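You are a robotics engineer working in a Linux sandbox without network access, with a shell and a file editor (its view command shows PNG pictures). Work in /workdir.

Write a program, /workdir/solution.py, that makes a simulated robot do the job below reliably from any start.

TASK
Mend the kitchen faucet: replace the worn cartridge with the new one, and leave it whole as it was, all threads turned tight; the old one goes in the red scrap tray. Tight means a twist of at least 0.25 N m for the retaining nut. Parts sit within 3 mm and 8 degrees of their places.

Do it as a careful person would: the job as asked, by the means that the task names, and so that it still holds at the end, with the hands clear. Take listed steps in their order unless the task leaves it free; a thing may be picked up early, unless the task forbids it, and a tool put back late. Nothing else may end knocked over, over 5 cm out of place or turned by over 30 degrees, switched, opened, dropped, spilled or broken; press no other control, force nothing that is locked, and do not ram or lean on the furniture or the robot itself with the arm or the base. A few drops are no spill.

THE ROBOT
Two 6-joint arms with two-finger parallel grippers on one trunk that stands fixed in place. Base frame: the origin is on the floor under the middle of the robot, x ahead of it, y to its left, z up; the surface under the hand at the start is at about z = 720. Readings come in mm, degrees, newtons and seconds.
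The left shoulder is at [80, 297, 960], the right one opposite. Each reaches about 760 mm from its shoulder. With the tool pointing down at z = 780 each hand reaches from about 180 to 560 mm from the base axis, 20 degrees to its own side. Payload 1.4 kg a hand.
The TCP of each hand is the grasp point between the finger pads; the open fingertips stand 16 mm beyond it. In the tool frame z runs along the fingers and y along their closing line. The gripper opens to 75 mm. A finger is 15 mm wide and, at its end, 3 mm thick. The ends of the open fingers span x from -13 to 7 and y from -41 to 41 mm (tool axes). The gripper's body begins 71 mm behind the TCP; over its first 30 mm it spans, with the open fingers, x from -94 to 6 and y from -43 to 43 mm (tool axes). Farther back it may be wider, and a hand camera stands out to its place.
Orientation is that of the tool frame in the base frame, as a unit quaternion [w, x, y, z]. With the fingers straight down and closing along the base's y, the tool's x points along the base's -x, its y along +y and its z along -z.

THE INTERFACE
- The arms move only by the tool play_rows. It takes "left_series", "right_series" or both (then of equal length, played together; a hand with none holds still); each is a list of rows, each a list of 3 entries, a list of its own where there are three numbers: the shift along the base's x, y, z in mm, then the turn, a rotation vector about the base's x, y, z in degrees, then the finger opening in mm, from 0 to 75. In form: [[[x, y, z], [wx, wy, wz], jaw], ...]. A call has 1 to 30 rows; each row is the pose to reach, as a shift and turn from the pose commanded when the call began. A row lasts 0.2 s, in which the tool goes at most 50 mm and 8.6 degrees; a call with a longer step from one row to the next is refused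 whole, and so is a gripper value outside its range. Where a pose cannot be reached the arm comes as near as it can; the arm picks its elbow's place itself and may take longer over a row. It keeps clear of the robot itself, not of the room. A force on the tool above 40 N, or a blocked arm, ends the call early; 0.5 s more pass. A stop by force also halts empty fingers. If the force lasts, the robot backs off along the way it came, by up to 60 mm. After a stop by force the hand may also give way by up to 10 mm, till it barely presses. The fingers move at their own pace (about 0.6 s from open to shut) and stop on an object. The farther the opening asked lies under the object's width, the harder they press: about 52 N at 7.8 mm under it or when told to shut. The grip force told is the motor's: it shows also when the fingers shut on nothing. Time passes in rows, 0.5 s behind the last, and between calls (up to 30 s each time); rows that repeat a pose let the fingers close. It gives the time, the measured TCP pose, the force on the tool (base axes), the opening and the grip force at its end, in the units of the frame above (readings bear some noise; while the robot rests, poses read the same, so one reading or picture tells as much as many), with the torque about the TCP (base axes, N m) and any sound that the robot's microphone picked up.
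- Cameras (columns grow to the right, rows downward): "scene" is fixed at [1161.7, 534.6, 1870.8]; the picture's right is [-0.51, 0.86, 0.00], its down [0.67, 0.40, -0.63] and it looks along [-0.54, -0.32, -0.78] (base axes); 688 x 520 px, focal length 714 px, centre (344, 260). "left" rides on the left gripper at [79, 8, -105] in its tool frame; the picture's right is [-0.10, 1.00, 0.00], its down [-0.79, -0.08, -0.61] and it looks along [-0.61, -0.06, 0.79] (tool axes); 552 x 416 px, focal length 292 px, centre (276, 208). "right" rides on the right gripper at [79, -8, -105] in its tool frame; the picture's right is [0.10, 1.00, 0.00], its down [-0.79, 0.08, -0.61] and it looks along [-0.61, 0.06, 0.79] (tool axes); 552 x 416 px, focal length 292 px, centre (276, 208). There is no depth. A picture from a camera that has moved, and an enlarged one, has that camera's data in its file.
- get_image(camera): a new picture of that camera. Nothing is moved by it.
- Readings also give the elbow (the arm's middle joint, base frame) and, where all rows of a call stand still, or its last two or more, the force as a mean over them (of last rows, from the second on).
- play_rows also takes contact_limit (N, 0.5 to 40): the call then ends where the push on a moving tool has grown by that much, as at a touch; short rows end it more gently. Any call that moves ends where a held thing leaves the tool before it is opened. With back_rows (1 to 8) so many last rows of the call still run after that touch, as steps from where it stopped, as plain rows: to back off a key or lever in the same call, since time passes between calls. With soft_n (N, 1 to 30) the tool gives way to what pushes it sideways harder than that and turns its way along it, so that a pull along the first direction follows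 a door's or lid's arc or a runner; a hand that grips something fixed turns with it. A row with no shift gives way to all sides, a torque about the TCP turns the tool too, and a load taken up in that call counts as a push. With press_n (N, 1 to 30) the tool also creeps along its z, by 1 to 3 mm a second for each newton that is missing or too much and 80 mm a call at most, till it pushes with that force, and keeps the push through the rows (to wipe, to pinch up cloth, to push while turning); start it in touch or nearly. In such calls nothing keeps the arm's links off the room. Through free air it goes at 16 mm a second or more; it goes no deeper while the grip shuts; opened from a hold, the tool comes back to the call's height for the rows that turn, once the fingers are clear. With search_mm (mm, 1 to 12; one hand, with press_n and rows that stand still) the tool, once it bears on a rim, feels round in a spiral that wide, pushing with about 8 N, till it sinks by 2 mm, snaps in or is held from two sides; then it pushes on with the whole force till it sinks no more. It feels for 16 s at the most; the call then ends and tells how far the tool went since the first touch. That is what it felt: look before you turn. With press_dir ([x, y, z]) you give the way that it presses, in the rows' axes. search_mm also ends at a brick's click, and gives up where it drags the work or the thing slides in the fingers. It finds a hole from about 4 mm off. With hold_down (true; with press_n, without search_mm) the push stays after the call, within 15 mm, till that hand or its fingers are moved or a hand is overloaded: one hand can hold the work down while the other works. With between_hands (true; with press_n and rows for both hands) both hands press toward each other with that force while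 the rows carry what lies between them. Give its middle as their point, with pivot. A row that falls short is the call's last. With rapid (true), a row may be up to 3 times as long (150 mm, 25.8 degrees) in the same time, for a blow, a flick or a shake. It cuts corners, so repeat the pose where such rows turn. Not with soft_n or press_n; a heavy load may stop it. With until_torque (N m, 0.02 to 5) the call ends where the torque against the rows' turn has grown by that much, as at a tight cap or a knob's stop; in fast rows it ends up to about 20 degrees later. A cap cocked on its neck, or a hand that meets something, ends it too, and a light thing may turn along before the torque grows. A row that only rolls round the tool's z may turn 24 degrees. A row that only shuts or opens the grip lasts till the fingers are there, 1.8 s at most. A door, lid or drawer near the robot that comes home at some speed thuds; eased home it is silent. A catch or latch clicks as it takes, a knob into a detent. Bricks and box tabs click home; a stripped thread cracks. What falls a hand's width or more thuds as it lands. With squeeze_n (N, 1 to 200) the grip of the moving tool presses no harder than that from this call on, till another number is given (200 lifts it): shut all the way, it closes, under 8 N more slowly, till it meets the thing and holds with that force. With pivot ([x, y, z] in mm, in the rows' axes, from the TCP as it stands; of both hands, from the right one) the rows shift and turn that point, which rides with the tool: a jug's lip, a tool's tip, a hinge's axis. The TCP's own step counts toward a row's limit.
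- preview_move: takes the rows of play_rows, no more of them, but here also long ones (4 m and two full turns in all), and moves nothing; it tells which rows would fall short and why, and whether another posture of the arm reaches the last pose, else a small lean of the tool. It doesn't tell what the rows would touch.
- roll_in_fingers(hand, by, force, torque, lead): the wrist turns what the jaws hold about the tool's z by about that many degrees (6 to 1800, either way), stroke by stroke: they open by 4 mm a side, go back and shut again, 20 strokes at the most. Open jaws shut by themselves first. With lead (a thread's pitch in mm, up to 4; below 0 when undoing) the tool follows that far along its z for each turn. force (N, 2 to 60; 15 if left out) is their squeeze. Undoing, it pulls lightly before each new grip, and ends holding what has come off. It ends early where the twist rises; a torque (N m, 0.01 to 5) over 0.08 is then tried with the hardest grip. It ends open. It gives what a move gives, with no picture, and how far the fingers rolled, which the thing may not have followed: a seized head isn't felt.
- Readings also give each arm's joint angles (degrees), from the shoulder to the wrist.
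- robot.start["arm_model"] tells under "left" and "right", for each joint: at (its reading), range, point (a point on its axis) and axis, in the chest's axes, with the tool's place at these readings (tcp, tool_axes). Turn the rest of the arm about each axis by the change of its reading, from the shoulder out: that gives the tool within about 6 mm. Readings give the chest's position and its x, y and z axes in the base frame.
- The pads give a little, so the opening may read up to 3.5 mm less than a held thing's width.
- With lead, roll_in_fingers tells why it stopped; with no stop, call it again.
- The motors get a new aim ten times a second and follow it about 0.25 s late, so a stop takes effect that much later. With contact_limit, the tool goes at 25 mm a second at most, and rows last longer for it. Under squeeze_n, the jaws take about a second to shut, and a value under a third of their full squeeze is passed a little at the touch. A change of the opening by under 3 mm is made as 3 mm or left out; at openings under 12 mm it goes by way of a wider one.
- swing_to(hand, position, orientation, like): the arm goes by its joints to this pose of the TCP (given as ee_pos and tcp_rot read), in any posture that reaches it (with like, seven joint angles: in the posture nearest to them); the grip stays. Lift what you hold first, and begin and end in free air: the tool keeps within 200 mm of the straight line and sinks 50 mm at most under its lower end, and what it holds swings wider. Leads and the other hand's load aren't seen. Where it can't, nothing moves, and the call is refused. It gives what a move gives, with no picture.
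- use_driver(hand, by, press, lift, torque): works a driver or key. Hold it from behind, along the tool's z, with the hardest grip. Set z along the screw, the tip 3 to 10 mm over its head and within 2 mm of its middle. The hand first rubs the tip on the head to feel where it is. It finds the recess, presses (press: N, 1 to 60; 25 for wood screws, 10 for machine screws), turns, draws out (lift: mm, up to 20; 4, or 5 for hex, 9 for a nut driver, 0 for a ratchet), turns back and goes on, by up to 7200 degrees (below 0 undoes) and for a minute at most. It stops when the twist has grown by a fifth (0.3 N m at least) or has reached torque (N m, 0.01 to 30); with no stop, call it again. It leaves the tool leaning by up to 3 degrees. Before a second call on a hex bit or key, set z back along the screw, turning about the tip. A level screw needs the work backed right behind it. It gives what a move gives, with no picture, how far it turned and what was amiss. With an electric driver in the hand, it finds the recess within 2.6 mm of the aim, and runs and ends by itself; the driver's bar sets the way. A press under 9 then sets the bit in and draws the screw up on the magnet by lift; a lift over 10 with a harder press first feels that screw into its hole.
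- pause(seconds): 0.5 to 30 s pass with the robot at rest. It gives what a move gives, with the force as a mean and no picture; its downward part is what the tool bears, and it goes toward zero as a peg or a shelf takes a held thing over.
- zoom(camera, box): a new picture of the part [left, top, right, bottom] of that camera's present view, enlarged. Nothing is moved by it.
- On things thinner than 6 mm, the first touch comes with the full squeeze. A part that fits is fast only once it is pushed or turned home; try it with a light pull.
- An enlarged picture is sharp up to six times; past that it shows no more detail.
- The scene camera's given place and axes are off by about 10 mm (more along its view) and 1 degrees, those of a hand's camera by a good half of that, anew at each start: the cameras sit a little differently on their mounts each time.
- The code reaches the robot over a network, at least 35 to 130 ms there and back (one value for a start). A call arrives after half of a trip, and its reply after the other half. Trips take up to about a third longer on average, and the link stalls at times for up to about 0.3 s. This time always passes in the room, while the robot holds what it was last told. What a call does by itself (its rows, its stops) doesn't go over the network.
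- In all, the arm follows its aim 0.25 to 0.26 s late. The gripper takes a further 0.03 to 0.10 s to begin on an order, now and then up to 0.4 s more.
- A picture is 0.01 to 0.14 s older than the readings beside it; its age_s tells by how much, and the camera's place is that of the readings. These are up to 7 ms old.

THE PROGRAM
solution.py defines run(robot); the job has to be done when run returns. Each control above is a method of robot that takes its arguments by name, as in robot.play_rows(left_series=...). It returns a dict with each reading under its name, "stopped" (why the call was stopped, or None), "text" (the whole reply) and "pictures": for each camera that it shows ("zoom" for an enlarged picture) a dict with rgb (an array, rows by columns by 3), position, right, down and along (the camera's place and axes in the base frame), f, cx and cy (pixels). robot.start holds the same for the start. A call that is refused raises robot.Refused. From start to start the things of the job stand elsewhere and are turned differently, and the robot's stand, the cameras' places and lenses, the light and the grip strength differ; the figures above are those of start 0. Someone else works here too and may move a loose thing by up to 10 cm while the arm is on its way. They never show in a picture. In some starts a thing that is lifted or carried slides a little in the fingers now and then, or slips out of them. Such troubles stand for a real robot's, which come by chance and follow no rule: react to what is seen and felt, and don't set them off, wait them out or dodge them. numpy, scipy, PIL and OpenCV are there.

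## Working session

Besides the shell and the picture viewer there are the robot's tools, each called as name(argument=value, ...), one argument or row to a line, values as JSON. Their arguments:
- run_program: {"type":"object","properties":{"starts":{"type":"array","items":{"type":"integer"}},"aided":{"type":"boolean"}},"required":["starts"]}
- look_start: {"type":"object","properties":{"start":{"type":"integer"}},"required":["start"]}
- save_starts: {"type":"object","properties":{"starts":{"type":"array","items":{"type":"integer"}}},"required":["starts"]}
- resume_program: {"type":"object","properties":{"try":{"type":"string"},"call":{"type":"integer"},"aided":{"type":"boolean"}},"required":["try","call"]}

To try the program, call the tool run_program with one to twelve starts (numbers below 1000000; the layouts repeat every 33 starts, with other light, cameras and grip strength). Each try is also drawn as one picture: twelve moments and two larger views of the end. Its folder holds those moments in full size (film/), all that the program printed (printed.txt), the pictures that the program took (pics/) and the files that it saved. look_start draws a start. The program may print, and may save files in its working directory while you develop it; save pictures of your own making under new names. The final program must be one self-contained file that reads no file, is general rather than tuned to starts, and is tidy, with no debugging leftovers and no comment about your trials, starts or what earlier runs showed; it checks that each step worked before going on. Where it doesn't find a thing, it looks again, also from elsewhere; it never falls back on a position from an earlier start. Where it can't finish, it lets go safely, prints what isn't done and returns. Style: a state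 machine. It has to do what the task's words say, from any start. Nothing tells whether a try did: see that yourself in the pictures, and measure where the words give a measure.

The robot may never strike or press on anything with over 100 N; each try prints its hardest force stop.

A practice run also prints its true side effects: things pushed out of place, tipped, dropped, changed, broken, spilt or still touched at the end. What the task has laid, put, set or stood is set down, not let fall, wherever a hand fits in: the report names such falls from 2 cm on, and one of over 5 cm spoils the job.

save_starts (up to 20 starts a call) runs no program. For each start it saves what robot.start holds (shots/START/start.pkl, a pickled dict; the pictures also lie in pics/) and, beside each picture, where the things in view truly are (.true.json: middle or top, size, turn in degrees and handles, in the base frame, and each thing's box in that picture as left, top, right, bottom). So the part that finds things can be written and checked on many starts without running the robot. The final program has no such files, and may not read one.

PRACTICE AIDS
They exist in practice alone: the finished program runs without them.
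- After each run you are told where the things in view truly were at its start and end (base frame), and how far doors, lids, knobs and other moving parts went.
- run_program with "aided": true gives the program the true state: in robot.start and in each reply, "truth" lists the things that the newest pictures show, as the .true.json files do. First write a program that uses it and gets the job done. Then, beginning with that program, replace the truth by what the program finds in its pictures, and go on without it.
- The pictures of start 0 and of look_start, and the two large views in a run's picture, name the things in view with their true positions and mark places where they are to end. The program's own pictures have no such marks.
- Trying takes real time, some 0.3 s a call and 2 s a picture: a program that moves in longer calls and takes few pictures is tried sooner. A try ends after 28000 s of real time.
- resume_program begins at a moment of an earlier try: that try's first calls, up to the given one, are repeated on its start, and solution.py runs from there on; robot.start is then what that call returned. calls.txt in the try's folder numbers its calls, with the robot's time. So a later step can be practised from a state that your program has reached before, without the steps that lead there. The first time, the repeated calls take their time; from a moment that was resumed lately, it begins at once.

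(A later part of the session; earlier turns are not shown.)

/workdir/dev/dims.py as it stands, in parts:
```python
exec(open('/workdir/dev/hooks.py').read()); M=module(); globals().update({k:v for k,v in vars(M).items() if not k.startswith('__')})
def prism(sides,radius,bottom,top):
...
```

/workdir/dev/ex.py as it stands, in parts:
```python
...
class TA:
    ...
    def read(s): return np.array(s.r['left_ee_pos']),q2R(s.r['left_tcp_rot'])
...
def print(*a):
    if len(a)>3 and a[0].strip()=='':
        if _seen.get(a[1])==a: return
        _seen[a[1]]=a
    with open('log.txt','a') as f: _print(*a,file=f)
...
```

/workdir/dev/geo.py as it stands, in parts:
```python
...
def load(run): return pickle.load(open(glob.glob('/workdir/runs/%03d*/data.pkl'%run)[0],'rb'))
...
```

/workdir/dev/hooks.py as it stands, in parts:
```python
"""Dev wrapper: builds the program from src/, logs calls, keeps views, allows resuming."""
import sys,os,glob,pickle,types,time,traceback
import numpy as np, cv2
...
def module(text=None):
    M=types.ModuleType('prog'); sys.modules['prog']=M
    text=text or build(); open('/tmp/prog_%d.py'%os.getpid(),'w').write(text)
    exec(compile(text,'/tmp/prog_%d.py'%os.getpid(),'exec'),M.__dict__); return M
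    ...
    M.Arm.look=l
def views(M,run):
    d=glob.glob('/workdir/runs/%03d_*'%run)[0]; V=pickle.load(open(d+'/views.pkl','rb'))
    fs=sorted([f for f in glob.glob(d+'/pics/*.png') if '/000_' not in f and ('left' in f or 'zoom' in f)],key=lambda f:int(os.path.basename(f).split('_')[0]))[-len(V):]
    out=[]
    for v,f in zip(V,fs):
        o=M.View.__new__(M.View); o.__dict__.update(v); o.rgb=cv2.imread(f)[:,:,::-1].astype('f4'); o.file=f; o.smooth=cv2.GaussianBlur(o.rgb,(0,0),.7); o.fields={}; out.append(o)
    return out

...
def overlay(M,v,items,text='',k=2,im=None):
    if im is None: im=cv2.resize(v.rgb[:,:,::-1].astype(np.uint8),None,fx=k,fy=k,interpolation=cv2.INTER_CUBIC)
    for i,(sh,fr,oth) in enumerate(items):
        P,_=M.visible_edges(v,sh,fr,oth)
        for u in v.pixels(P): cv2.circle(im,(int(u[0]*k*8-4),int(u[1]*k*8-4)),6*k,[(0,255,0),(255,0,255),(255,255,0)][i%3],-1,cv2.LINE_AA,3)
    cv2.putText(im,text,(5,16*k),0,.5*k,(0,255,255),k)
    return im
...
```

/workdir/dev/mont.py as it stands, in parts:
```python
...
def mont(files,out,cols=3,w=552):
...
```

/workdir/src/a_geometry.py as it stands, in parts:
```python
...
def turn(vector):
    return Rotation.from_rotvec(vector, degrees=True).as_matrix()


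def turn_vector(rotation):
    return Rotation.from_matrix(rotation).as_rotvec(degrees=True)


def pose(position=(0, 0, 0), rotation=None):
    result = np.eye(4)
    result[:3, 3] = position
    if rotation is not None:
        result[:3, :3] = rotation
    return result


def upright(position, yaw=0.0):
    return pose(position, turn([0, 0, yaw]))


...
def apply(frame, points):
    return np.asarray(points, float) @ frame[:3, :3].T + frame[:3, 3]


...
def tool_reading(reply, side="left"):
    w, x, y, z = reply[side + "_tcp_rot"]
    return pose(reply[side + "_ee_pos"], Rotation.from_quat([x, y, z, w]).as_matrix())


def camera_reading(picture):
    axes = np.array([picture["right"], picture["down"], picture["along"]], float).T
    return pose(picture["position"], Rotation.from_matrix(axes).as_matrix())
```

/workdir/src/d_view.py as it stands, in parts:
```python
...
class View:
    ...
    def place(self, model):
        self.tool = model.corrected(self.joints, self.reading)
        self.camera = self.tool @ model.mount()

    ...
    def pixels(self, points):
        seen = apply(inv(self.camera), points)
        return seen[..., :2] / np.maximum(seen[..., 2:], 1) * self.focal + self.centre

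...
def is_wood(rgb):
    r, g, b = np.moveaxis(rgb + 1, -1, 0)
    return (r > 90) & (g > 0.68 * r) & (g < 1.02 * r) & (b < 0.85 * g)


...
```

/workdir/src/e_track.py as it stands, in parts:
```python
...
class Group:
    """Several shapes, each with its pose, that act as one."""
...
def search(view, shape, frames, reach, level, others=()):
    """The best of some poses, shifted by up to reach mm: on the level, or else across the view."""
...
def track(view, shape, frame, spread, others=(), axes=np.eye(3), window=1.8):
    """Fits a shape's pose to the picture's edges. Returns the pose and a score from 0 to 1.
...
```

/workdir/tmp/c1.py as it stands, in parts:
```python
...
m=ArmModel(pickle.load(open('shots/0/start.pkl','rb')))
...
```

View /workdir/tmp/m.png

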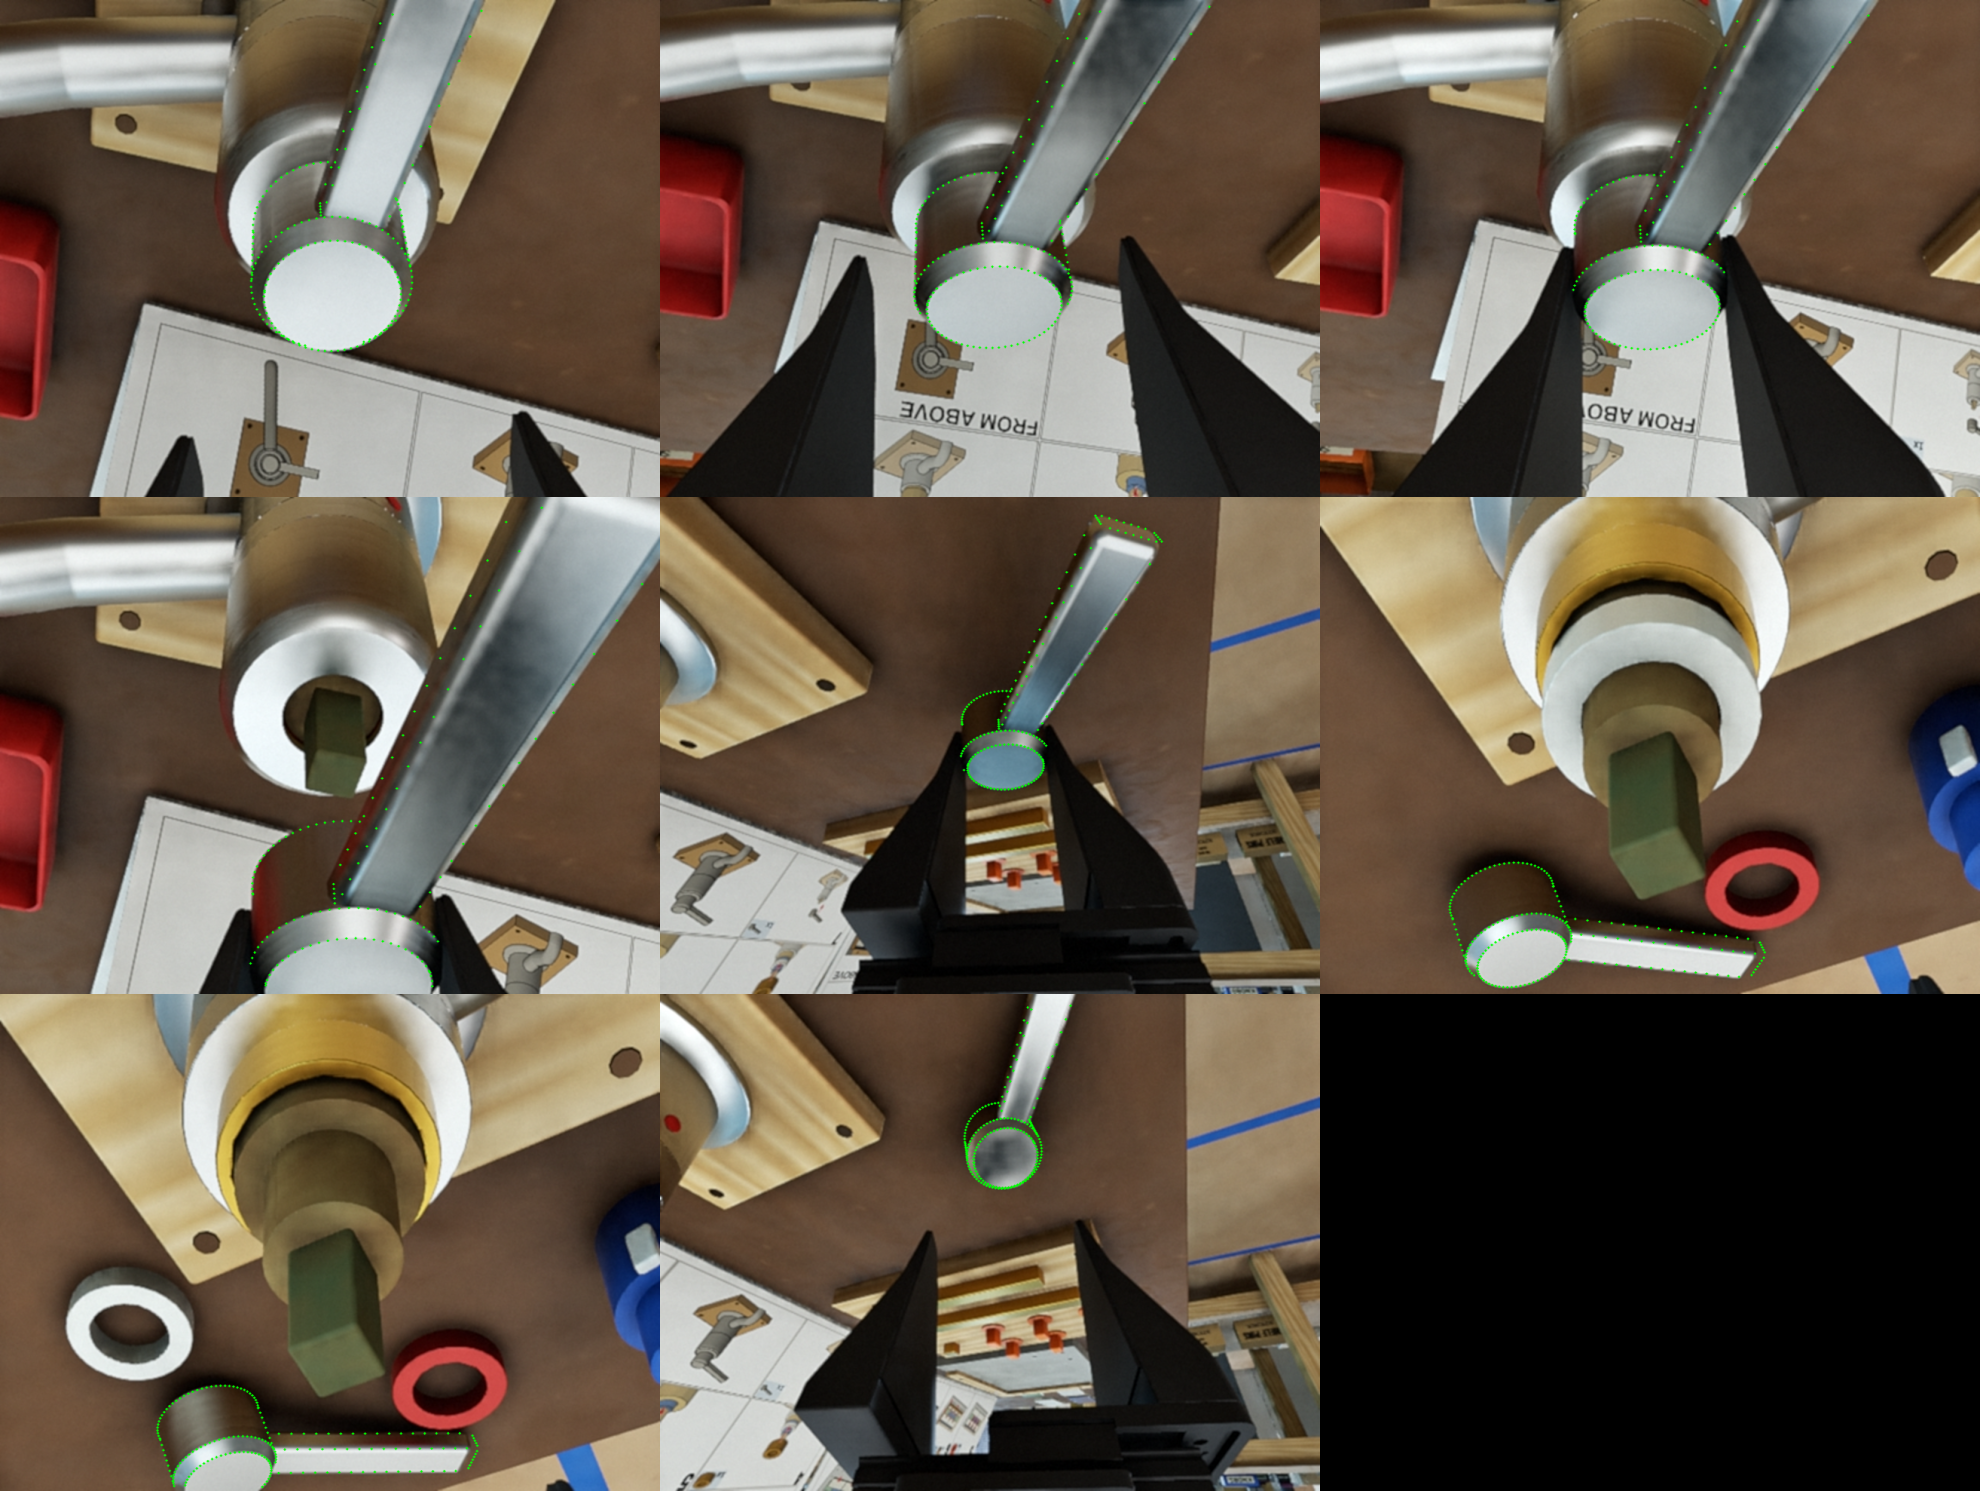

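```bash
cd /workdir; python3 - <<'E'
s=open('dev/hooks.py').read()
s=s.replace("def views(M,run):\n    d=glob.glob('/workdir/runs/%03d_*'%run)[0];","def views(M,run,start='*'):\n    d=glob.glob('/workdir/runs/%03d_start%s'%(run,start))[0];")
s=s.replace("and ('left' in f or 'zoom' in f)],key","and ('left' in f or 'zoom' in f) and json.load(open(f[:-4]+'.json')).get('position',[0,0,1500])[2]<1300],key").replace("import sys,os,glob,","import json,sys,os,glob,")
open('dev/hooks.py','w').write(s)
E
ls runs/018_start2/pics | head -40; cat runs/018_start2/pics/*zoom.json | head -c 600
cat > tmp/s2.py <<'E'
exec(open('/workdir/dev/hooks.py').read()); M=module(); globals().update({k:v for k,v in vars(M).items() if not k.startswith('__')})
ims=[]
for k in (0,2,11,12):
    d='runs/018_start%d/pics/'%k; fs=sorted(glob.glob(d+'*left.png'))
    im=cv2.imread(fs[1]); ims.append(im); w=is_wood(im[:,:,::-1].astype('f4')); i2=im.copy(); i2[w]=(0,255,0); ims.append(i2)
for f in sorted(glob.glob('runs/018_start2/pics/*zoom.png')): ims.append(f)
mont(ims,'tmp/m.png',4,490)
E
python3 tmp/s2.py
```

```text
000_left.json
000_left.png
000_right.json
000_right.png
000_scene.json
000_scene.png
003_left.json
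003_left.png
006_zoom.json
006_zoom.png
008_zoom.json
008_zoom.png
011_zoom.json
011_zoom.png
013_zoom.json
013_zoom.png
016_zoom.json
016_zoom.png
018_zoom.json
018_zoom.png
021_zoom.json
021_zoom.png
023_zoom.json
023_zoom.png
026_zoom.json
026_zoom.png
028_zoom.json
028_zoom.png
031_zoom.json
031_zoom.png
{"position": [305.6, 246.6, 994.0], "right": [0.3316, 0.9423, 0.0456], "down": [0.4907, -0.2136, 0.8447], "along": [0.8057, -0.2577, -0.5332], "f": 388.4, "cx": 297.9, "cy": 276.4, "age_s": 0.042}{"position": [263.0, 422.4, 933.9], "right": [0.8038, 0.5913, 0.0657], "down": [0.0353, -0.1578, 0.9869], "along": [0.5938, -0.7909, -0.1477], "f": 590.1, "cx": 194.2, "cy": 393.8, "age_s": 0.024}{"position": [524.3, 330.3, 999.1], "right": [0.9994, 0.0016, 0.0353], "down": [-0.0268, -0.6165, 0.7869], "along": [0.0231, -0.7873, -0.6161], "f": 497.9, "cx": 282.8, "cy": 354.4, "age_s": 0.043}{"position"
```

View /workdir/tmp/m.png

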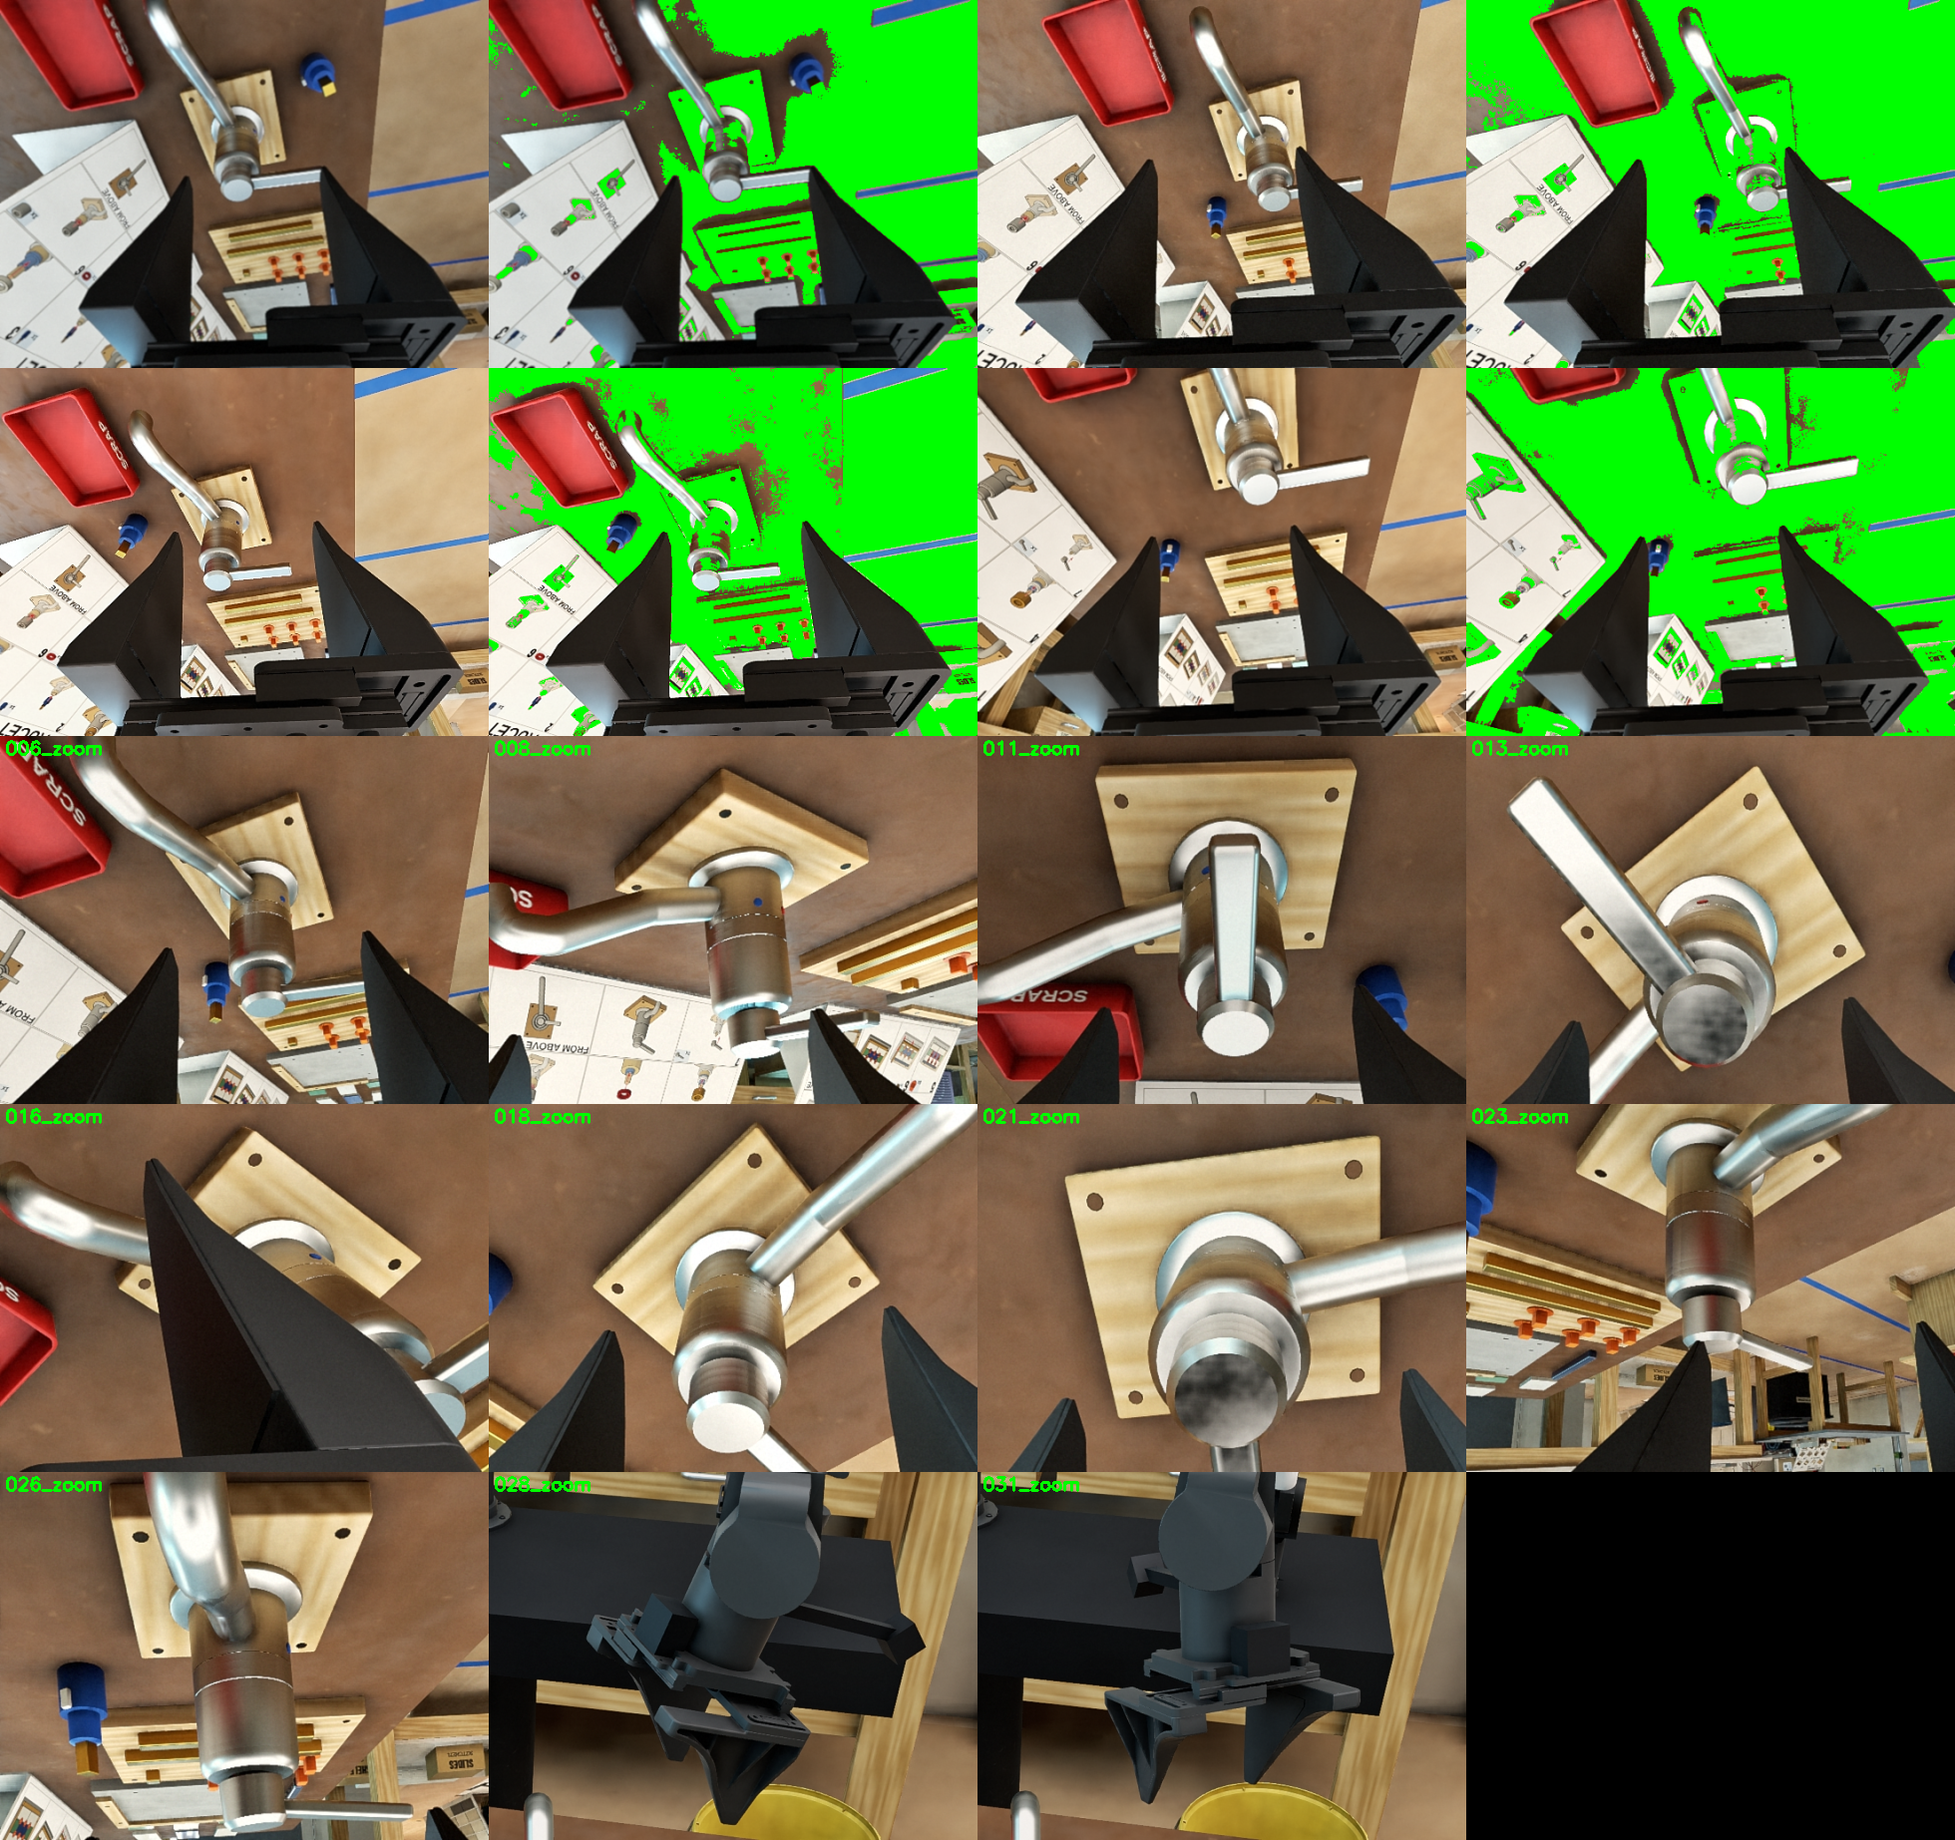

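```bash
cd /workdir; cat > tmp/s3.py <<'E'
exec(open('/workdir/dev/hooks.py').read()); M=module(); globals().update({k:v for k,v in vars(M).items() if not k.startswith('__')})
ims=[]
for k in (2,12,0):
  for z,r in pickle.load(open('runs/018_start%d/hand.pkl'%k,'rb')):
    C=camera_reading(z); T=tool_reading(r); im=cv2.resize(z['rgb'][:,:,::-1],None,fx=2,fy=2); im=np.clip(im*1.7,0,255).astype(np.uint8)
    pr=lambda p:(lambda s:(s[...,:2]/s[...,2:]*z['f']+[z['cx'],z['cy']])*2)(apply(inv(C)@T,p))
    def line(P,c):
        cv2.polylines(im,[pr(np.array(P,float)).astype(np.int32)],False,c,1,cv2.LINE_AA)
    for s in (1,-1):
        line([[-8,s*37.5,16],[7,s*37.5,16],[7,s*41,16],[-8,s*41,16],[-8,s*37.5,16]],(0,255,0))
        base=[[-75,s*37.5,-62],[-10,s*37.5,-62],[-10,s*75,-62],[-75,s*75,-62],[-75,s*37.5,-62]]; line(base,(0,255,255))
    line([[-94,-43,-71],[6,-43,-71],[6,43,-71],[-94,43,-71],[-94,-43,-71]],(255,0,255))
    line([[-44,0,-71],[-44,0,-166],[-44,0,-240]],(255,255,0)); cv2.circle(im,tuple(pr(np.array([79,8,-105.])).astype(int)),6,(0,0,255),2)
    ims.append(im)
mont(ims,'tmp/m.png',3,660)
E
python3 tmp/s3.py
```

```text
(no output)
```

View /workdir/tmp/m.png

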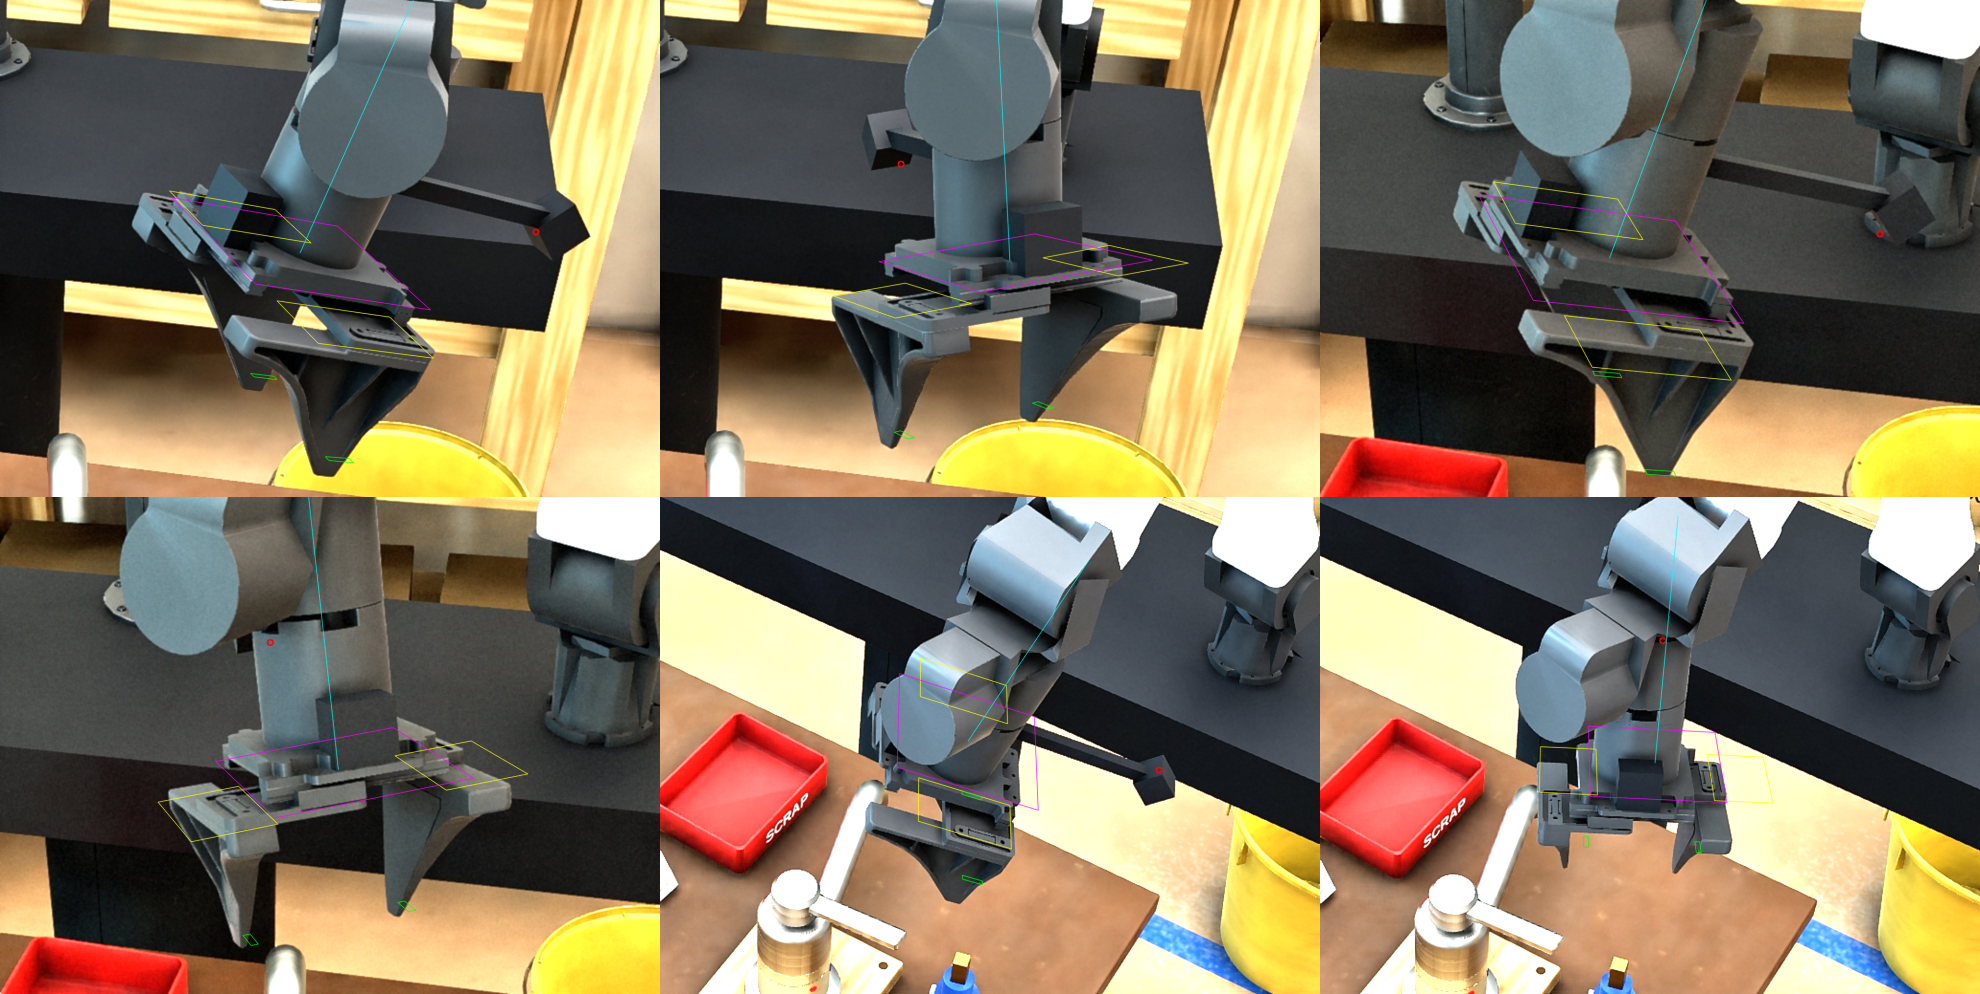

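```bash
cd /workdir; for k in 0 2 11 12; do echo == $k; grep "^#" runs/018_start$k/log.txt | cut -c1-170 | head -8; done
cat > tmp/s4.py <<'E'
exec(open('/workdir/dev/hooks.py').read()); M=module(); globals().update({k:v for k,v in vars(M).items() if not k.startswith('__')})
G=Group([(BODY,np.eye(4)),(DOME,upright([0,0,74]))]); L=[(LEVER,pose([0,0,121.3],turn([-3,0,0])@turn([0,0,90])))]
MARKS=np.r_[BOARD_HOLES,[[0,0,119]]]
ims=[]
for k in (0,2):
    m,S=pickle.load(open('runs/018_start%d/fitted.pkl'%k,'rb'))
    for rnd in range(2):
        S2=[]
        for v,h,u in S:
            v.place(m); t=time.time()
            fr,sc=track(v,G,search(v,G,[np.eye(4)],4,False,L),[2,2,2,.6,.6,.6],L,window=2.5 if rnd==0 else 1.5)
            print(rnd,fr[:3,3],turn_vector(fr[:3,:3]),round(sc,2),round(time.time()-t,2))
            S2.append((v,MARKS,v.pixels(apply(fr,MARKS))))
            if rnd and k==2:
                im=overlay(M,v,[(G,fr,L)])
                for p in [(x,z) for x in (-40,-60,-80,-100,-120,-140,-160,-180) for z in (40,60,80,100,120,140)]:
                    u=v.pixels(apply(fr,[p[0],0,p[1]]))*2; cv2.circle(im,tuple(u.astype(int)),4,(255,0,255) if p[1]!=100 and p[0]!=-100 else (255,0,0),-1)
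                ims.append(im)
        m.fit(S2); print(m.fitted)
mont(ims,'tmp/m.png',3,660)
E
python3 tmp/s4.py
```

```text
== 0
#2 5s travel p [397.9 151.1 249.8] [-10.1   4.2  -0.4] e [-2.1  1.1 -0.2] F [-1.9, 1.0, -0.8] Mz -0.02 gap 75.0
#4 7s travel p [-112.1   50.3  199.4] [-21.7  19.7  -0.1] e [-2.6 -0.  -0.6] F [0.8, -0.4, 0.9] Mz 0.04 gap 75.0
#6 10s travel p [-165.6  162.4  196.5] [-56.8  44.6  -0.1] e [1.  0.7 1.5] F [-1.0, -1.0, 0.1] Mz 0.04 gap 75.0
#8 13s travel p [  5.2  43.3 194.7] [-91.6  15.2  -0.1] e [-0.1 -0.8 -0.3] F [-2.0, 0.1, -0.3] Mz 0.02 gap 75.0
#10 16s travel p [  2.5  -9.1 193.2] [-126.8   -9.8   -0.5] e [-0.5 -0.9 -1.8] F [0.9, -1.9, -0.3] Mz 0.03 gap 75.0
#12 19s travel p [-163.9   -6.7  194. ] [-57.2 -15.1   0.2] e [ 0.3  0.1 -1. ] F [2.0, 0.0, -0.6] Mz 0.0 gap 75.0
#14 24s travel p [-11.7 -37.8 195.2] [47.7 -0.2 -0.2] e [ 0.1 -0.7  0.3] F [-2.7, 0.3, -0.4] Mz -0.01 gap 75.0
#16 27s travel p [ -8.6   6.8 192.6] [82.6 -9.8  0.2] e [-1.4  1.4 -2.4] F [1.0, 0.3, -0.3] Mz -0.02 gap 75.0
== 2
#2 5s travel p [401.3 151.3 251.4] [-10.1   4.1  -0.6] e [1.3 1.3 1.4] F [-1.6, 0.6, -1.3] Mz -0.02 gap 75.0
#4 7s travel p [-116.2   40.   200.6] [-15.2  19.7   0.3] e [-1.5  1.1  0.5] F [2.3, -0.5, 0.6] Mz 0.02 gap 75.0
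#6 10s travel p [-183.6  146.7  193.7] [-50.5  44.5   0.1] e [ 0.4  1.5 -1.2] F [-0.9, -0.9, 0.2] Mz -0.02 gap 75.0
#8 13s travel p [ -1.9  56.7 195.9] [-85.4  15.2   0.2] e [-0.9 -1.9  0.9] F [-1.9, 0.3, -0.2] Mz 0.0 gap 75.0
#10 16s travel p [  7.7   6.3 192.6] [-120.2  -10.    -0.3] e [-1.3 -0.7 -2.4] F [0.4, -0.5, -0.3] Mz 0.03 gap 75.0
#12 19s travel p [-193.6   -8.7  194.1] [-50.9 -15.4   0.3] e [ 0.4  0.8 -0.9] F [0.5, 0.0, -0.1] Mz -0.01 gap 75.0
#14 24s travel p [-52.5 -44.4 196.2] [54.1 -0.2 -0.2] e [ 0.3 -1.9  1.2] F [0.1, 0.0, 0.6] Mz -0.04 gap 75.0
#16 26s travel p [ -5.8  -9.2 194.8] [89.  -9.7  0.3] e [-1.1  1.7 -0.2] F [-0.3, -0.5, -0.7] Mz 0.02 gap 75.0
== 11
#2 6s travel p [398.  149.7 250.7] [-10.4   4.   -0.2] e [-2.  -0.3  0.7] F [-1.6, 1.0, -0.9] Mz 0.02 gap 75.0
#4 8s travel p [-115.5   37.2  198.2] [-14.7  19.4   0.1] e [-0.1 -0.3 -1.1] F [0.1, -0.1, -0.1] Mz 0.03 gap 75.0
#6 10s travel p [-184.6  143.   193.6] [-49.7  44.7   0.1] e [ 2.   0.1 -1.4] F [0.6, 0.3, -0.1] Mz -0.01 gap 75.0
#8 13s travel p [-30.2  60.5 195.5] [-84.8  15.1   0. ] e [ 0.6 -1.6  0.5] F [-0.6, 0.4, 0.4] Mz -0.05 gap 75.0
#10 16s travel p [-15.9   6.7 193.1] [-119.7   -9.8   -0.2] e [-0.9 -1.5 -1.8] F [1.3, -1.5, -0.8] Mz 0.0 gap 75.0
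#12 20s travel p [-191.9  -17.   193.3] [-50.3 -15.1   0. ] e [ 0.1  0.4 -1.7] F [1.1, -0.2, 0.3] Mz -0.03 gap 75.0
#14 24s travel p [-66.8 -34.9 196.1] [54.6 -0.3 -0.1] e [-0.5 -1.   1.1] F [-1.9, 0.6, -0.1] Mz -0.02 gap 75.0
#16 27s travel p [-13.5  -1.8 194.2] [89.6 -9.7 -0.1] e [-1.6  1.  -0.8] F [2.0, -0.4, 0.3] Mz -0.07 gap 75.0
== 12
#2 5s travel p [399.2 149.5 248.8] [-10.2   4.1  -0.3] e [-0.8 -0.5 -1.2] F [-1.7, 1.1, -0.7] Mz -0.02 gap 74.9
#4 8s travel p [-100.8   67.3  198.2] [-30.2  19.7  -0.1] e [-0.3  0.5 -1.2] F [0.3, 0.2, -0.3] Mz 0.0 gap 74.9
#6 10s travel p [-140.8  189.1  193.6] [-65.5  44.9  -0. ] e [ 0.2  1.2 -1.4] F [-0.5, -0.2, -0.3] Mz 0.06 gap 74.9
#8 13s travel p [ 12.8  52.4 195.8] [-100.5   15.2    0.3] e [ 0.1 -0.4  0.8] F [-2.5, 0.2, 0.2] Mz 0.06 gap 74.9
#10 16s travel p [  5.5   3.  193.1] [-135.6   -9.4   -0.3] e [-1.5 -0.1 -1.9] F [1.3, -0.8, 0.4] Mz 0.02 gap 74.9
#12 19s travel p [-178.2   29.1  194. ] [-66.3 -15.    0. ] e [ 1.7 -0.3 -1. ] F [0.4, -0.8, 0.0] Mz 0.0 gap 74.9
#14 24s travel p [-37.4 -33.5 195.2] [38.6  0.1 -0.1] e [ 0.2 -0.1  0.2] F [-1.4, 0.5, -0.8] Mz -0.01 gap 74.9
#16 27s travel p [ -3.5  -1.1 193.4] [73.7 -9.6  0. ] e [ 0.   1.5 -1.5] F [1.5, -0.7, -0.5] Mz 0.02 gap 74.9
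0 [0.28 0.5  0.67] [ 0.14 -0.17  0.04] 0.7 0.12
0 [-0.94  1.38  1.45] [0.04 0.28 0.12] 0.59 0.11
0 [-1.22  0.61 -0.83] [ 0.43  0.25 -0.02] 0.57 0.12
0 [-0.4   0.13 -0.65] [-0.21  0.25  0.03] 0.78 0.12
0 [ 0.61 -0.28  0.76] [-0.27  0.12 -0.07] 0.75 0.11
0 [-1.81 -1.04  0.86] [-0.12  0.34 -0.13] 0.73 0.12
0 [-0.35  0.83 -0.33] [-0.1   0.41  0.13] 0.75 0.13
0 [-0.46 -0.93  0.6 ] [-0.12  0.29 -0.04] 0.83 0.12
0 [ 0.69 -0.55  1.02] [-0.42  0.29 -0.02] 0.57 0.11
0 [-1.45 -1.25  1.14] [-0.52 -0.39 -0.1 ] 0.55 0.12
[474.58 120.55 720.54   0.27   0.31   0.99   0.9    1.25   1.97   0.    -0.02  -0.13   0.22  -0.49   0.     9.85  -3.31  -2.31   0.33  -0.46  -0.4 ]
1 [0.34 0.96 0.72] [ 0.27 -0.23  0.06] 0.69 0.1
1 [-0.23  1.3   0.61] [0.1  0.22 0.14] 0.59 0.1
1 [-2.26  0.31 -2.35] [ 0.25  0.43 -0.01] 0.55 0.1
1 [ 0.13 -0.82 -0.75] [-0.26  0.05  0.03] 0.79 0.1
1 [ 0.88 -1.1   0.87] [-0.24 -0.07 -0.05] 0.74 0.1
1 [-2.26 -1.36 -0.2 ] [-0.04  0.32 -0.16] 0.73 0.1
1 [ 0.17  1.23 -0.25] [-0.07  0.07  0.14] 0.75 0.1
1 [-0.44 -0.48 -0.01] [ 0.    0.06 -0.02] 0.83 0.1
1 [1.14 0.35 0.77] [-0.12  0.09 -0.03] 0.57 0.1
1 [-0.77 -0.81  0.69] [-0.18 -0.54 -0.  ] 0.54 0.1
[474.7  120.52 720.16   0.29   0.47   1.02   0.86   1.27   1.99   0.    -0.04  -0.13   0.18  -0.49   0.     9.78  -3.27  -1.95   0.31  -0.45  -0.39]
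0 [ 0.09 -0.06  0.39] [-0.11  0.33 -0.02] 0.68 0.11
0 [ 0.39 -0.57  0.13] [-0.01  0.14  0.09] 0.67 0.12
0 [-1.7   0.15 -1.23] [-0.23 -0.21  0.04] 0.64 0.12
0 [-0.14 -0.25 -0.87] [-0.3   0.18 -0.01] 0.79 0.12
0 [0.84 0.58 1.04] [-0.2   0.22  0.05] 0.77 0.12
0 [-0.77 -0.1  -0.28] [-0.04  0.2  -0.03] 0.75 0.12
0 [-0.8  -0.69  0.21] [ 0.04  0.18 -0.03] 0.8 0.12
0 [0.59 0.72 0.38] [-0.24  0.37  0.09] 0.64 0.12
0 [-1.1  -1.48  0.8 ] [-0.32 -0.4   0.12] 0.62 0.12
[530.17 170.51 718.37  -0.17   0.18  -0.24   0.53  -0.52  -1.16   0.     0.    -0.02   0.37  -0.04  -0.    -3.89  -0.4    6.33  -0.1   -0.32  -0.15]
1 [0.02 0.23 0.17] [ 0.01  0.29 -0.03] 0.68 0.1
1 [ 0.95 -0.49 -0.05] [0.11 0.18 0.1 ] 0.66 0.11
1 [-1.3  -0.47 -1.87] [-0.39 -0.26 -0.07] 0.64 0.13
1 [-0.44 -0.96 -0.98] [-0.14  0.06 -0.02] 0.79 0.13
1 [0.92 0.32 1.11] [-0.1  -0.09  0.01] 0.76 0.12
1 [-1.2  -0.07 -0.45] [ 0.06  0.1  -0.06] 0.75 0.13
1 [-1.44 -1.08 -0.05] [ 0.11  0.13 -0.07] 0.8 0.13
1 [1.88 1.11 1.38] [-0.24  0.13  0.05] 0.64 0.13
1 [-0.03 -1.41  1.41] [-0.27 -0.41  0.14] 0.61 0.13
[530.52 170.1  716.54  -0.11   0.42  -0.29   0.39  -0.49  -1.09  -0.    -0.01  -0.     0.36   0.03  -0.    -3.85  -0.41   7.18  -0.09  -0.32  -0.16]
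```

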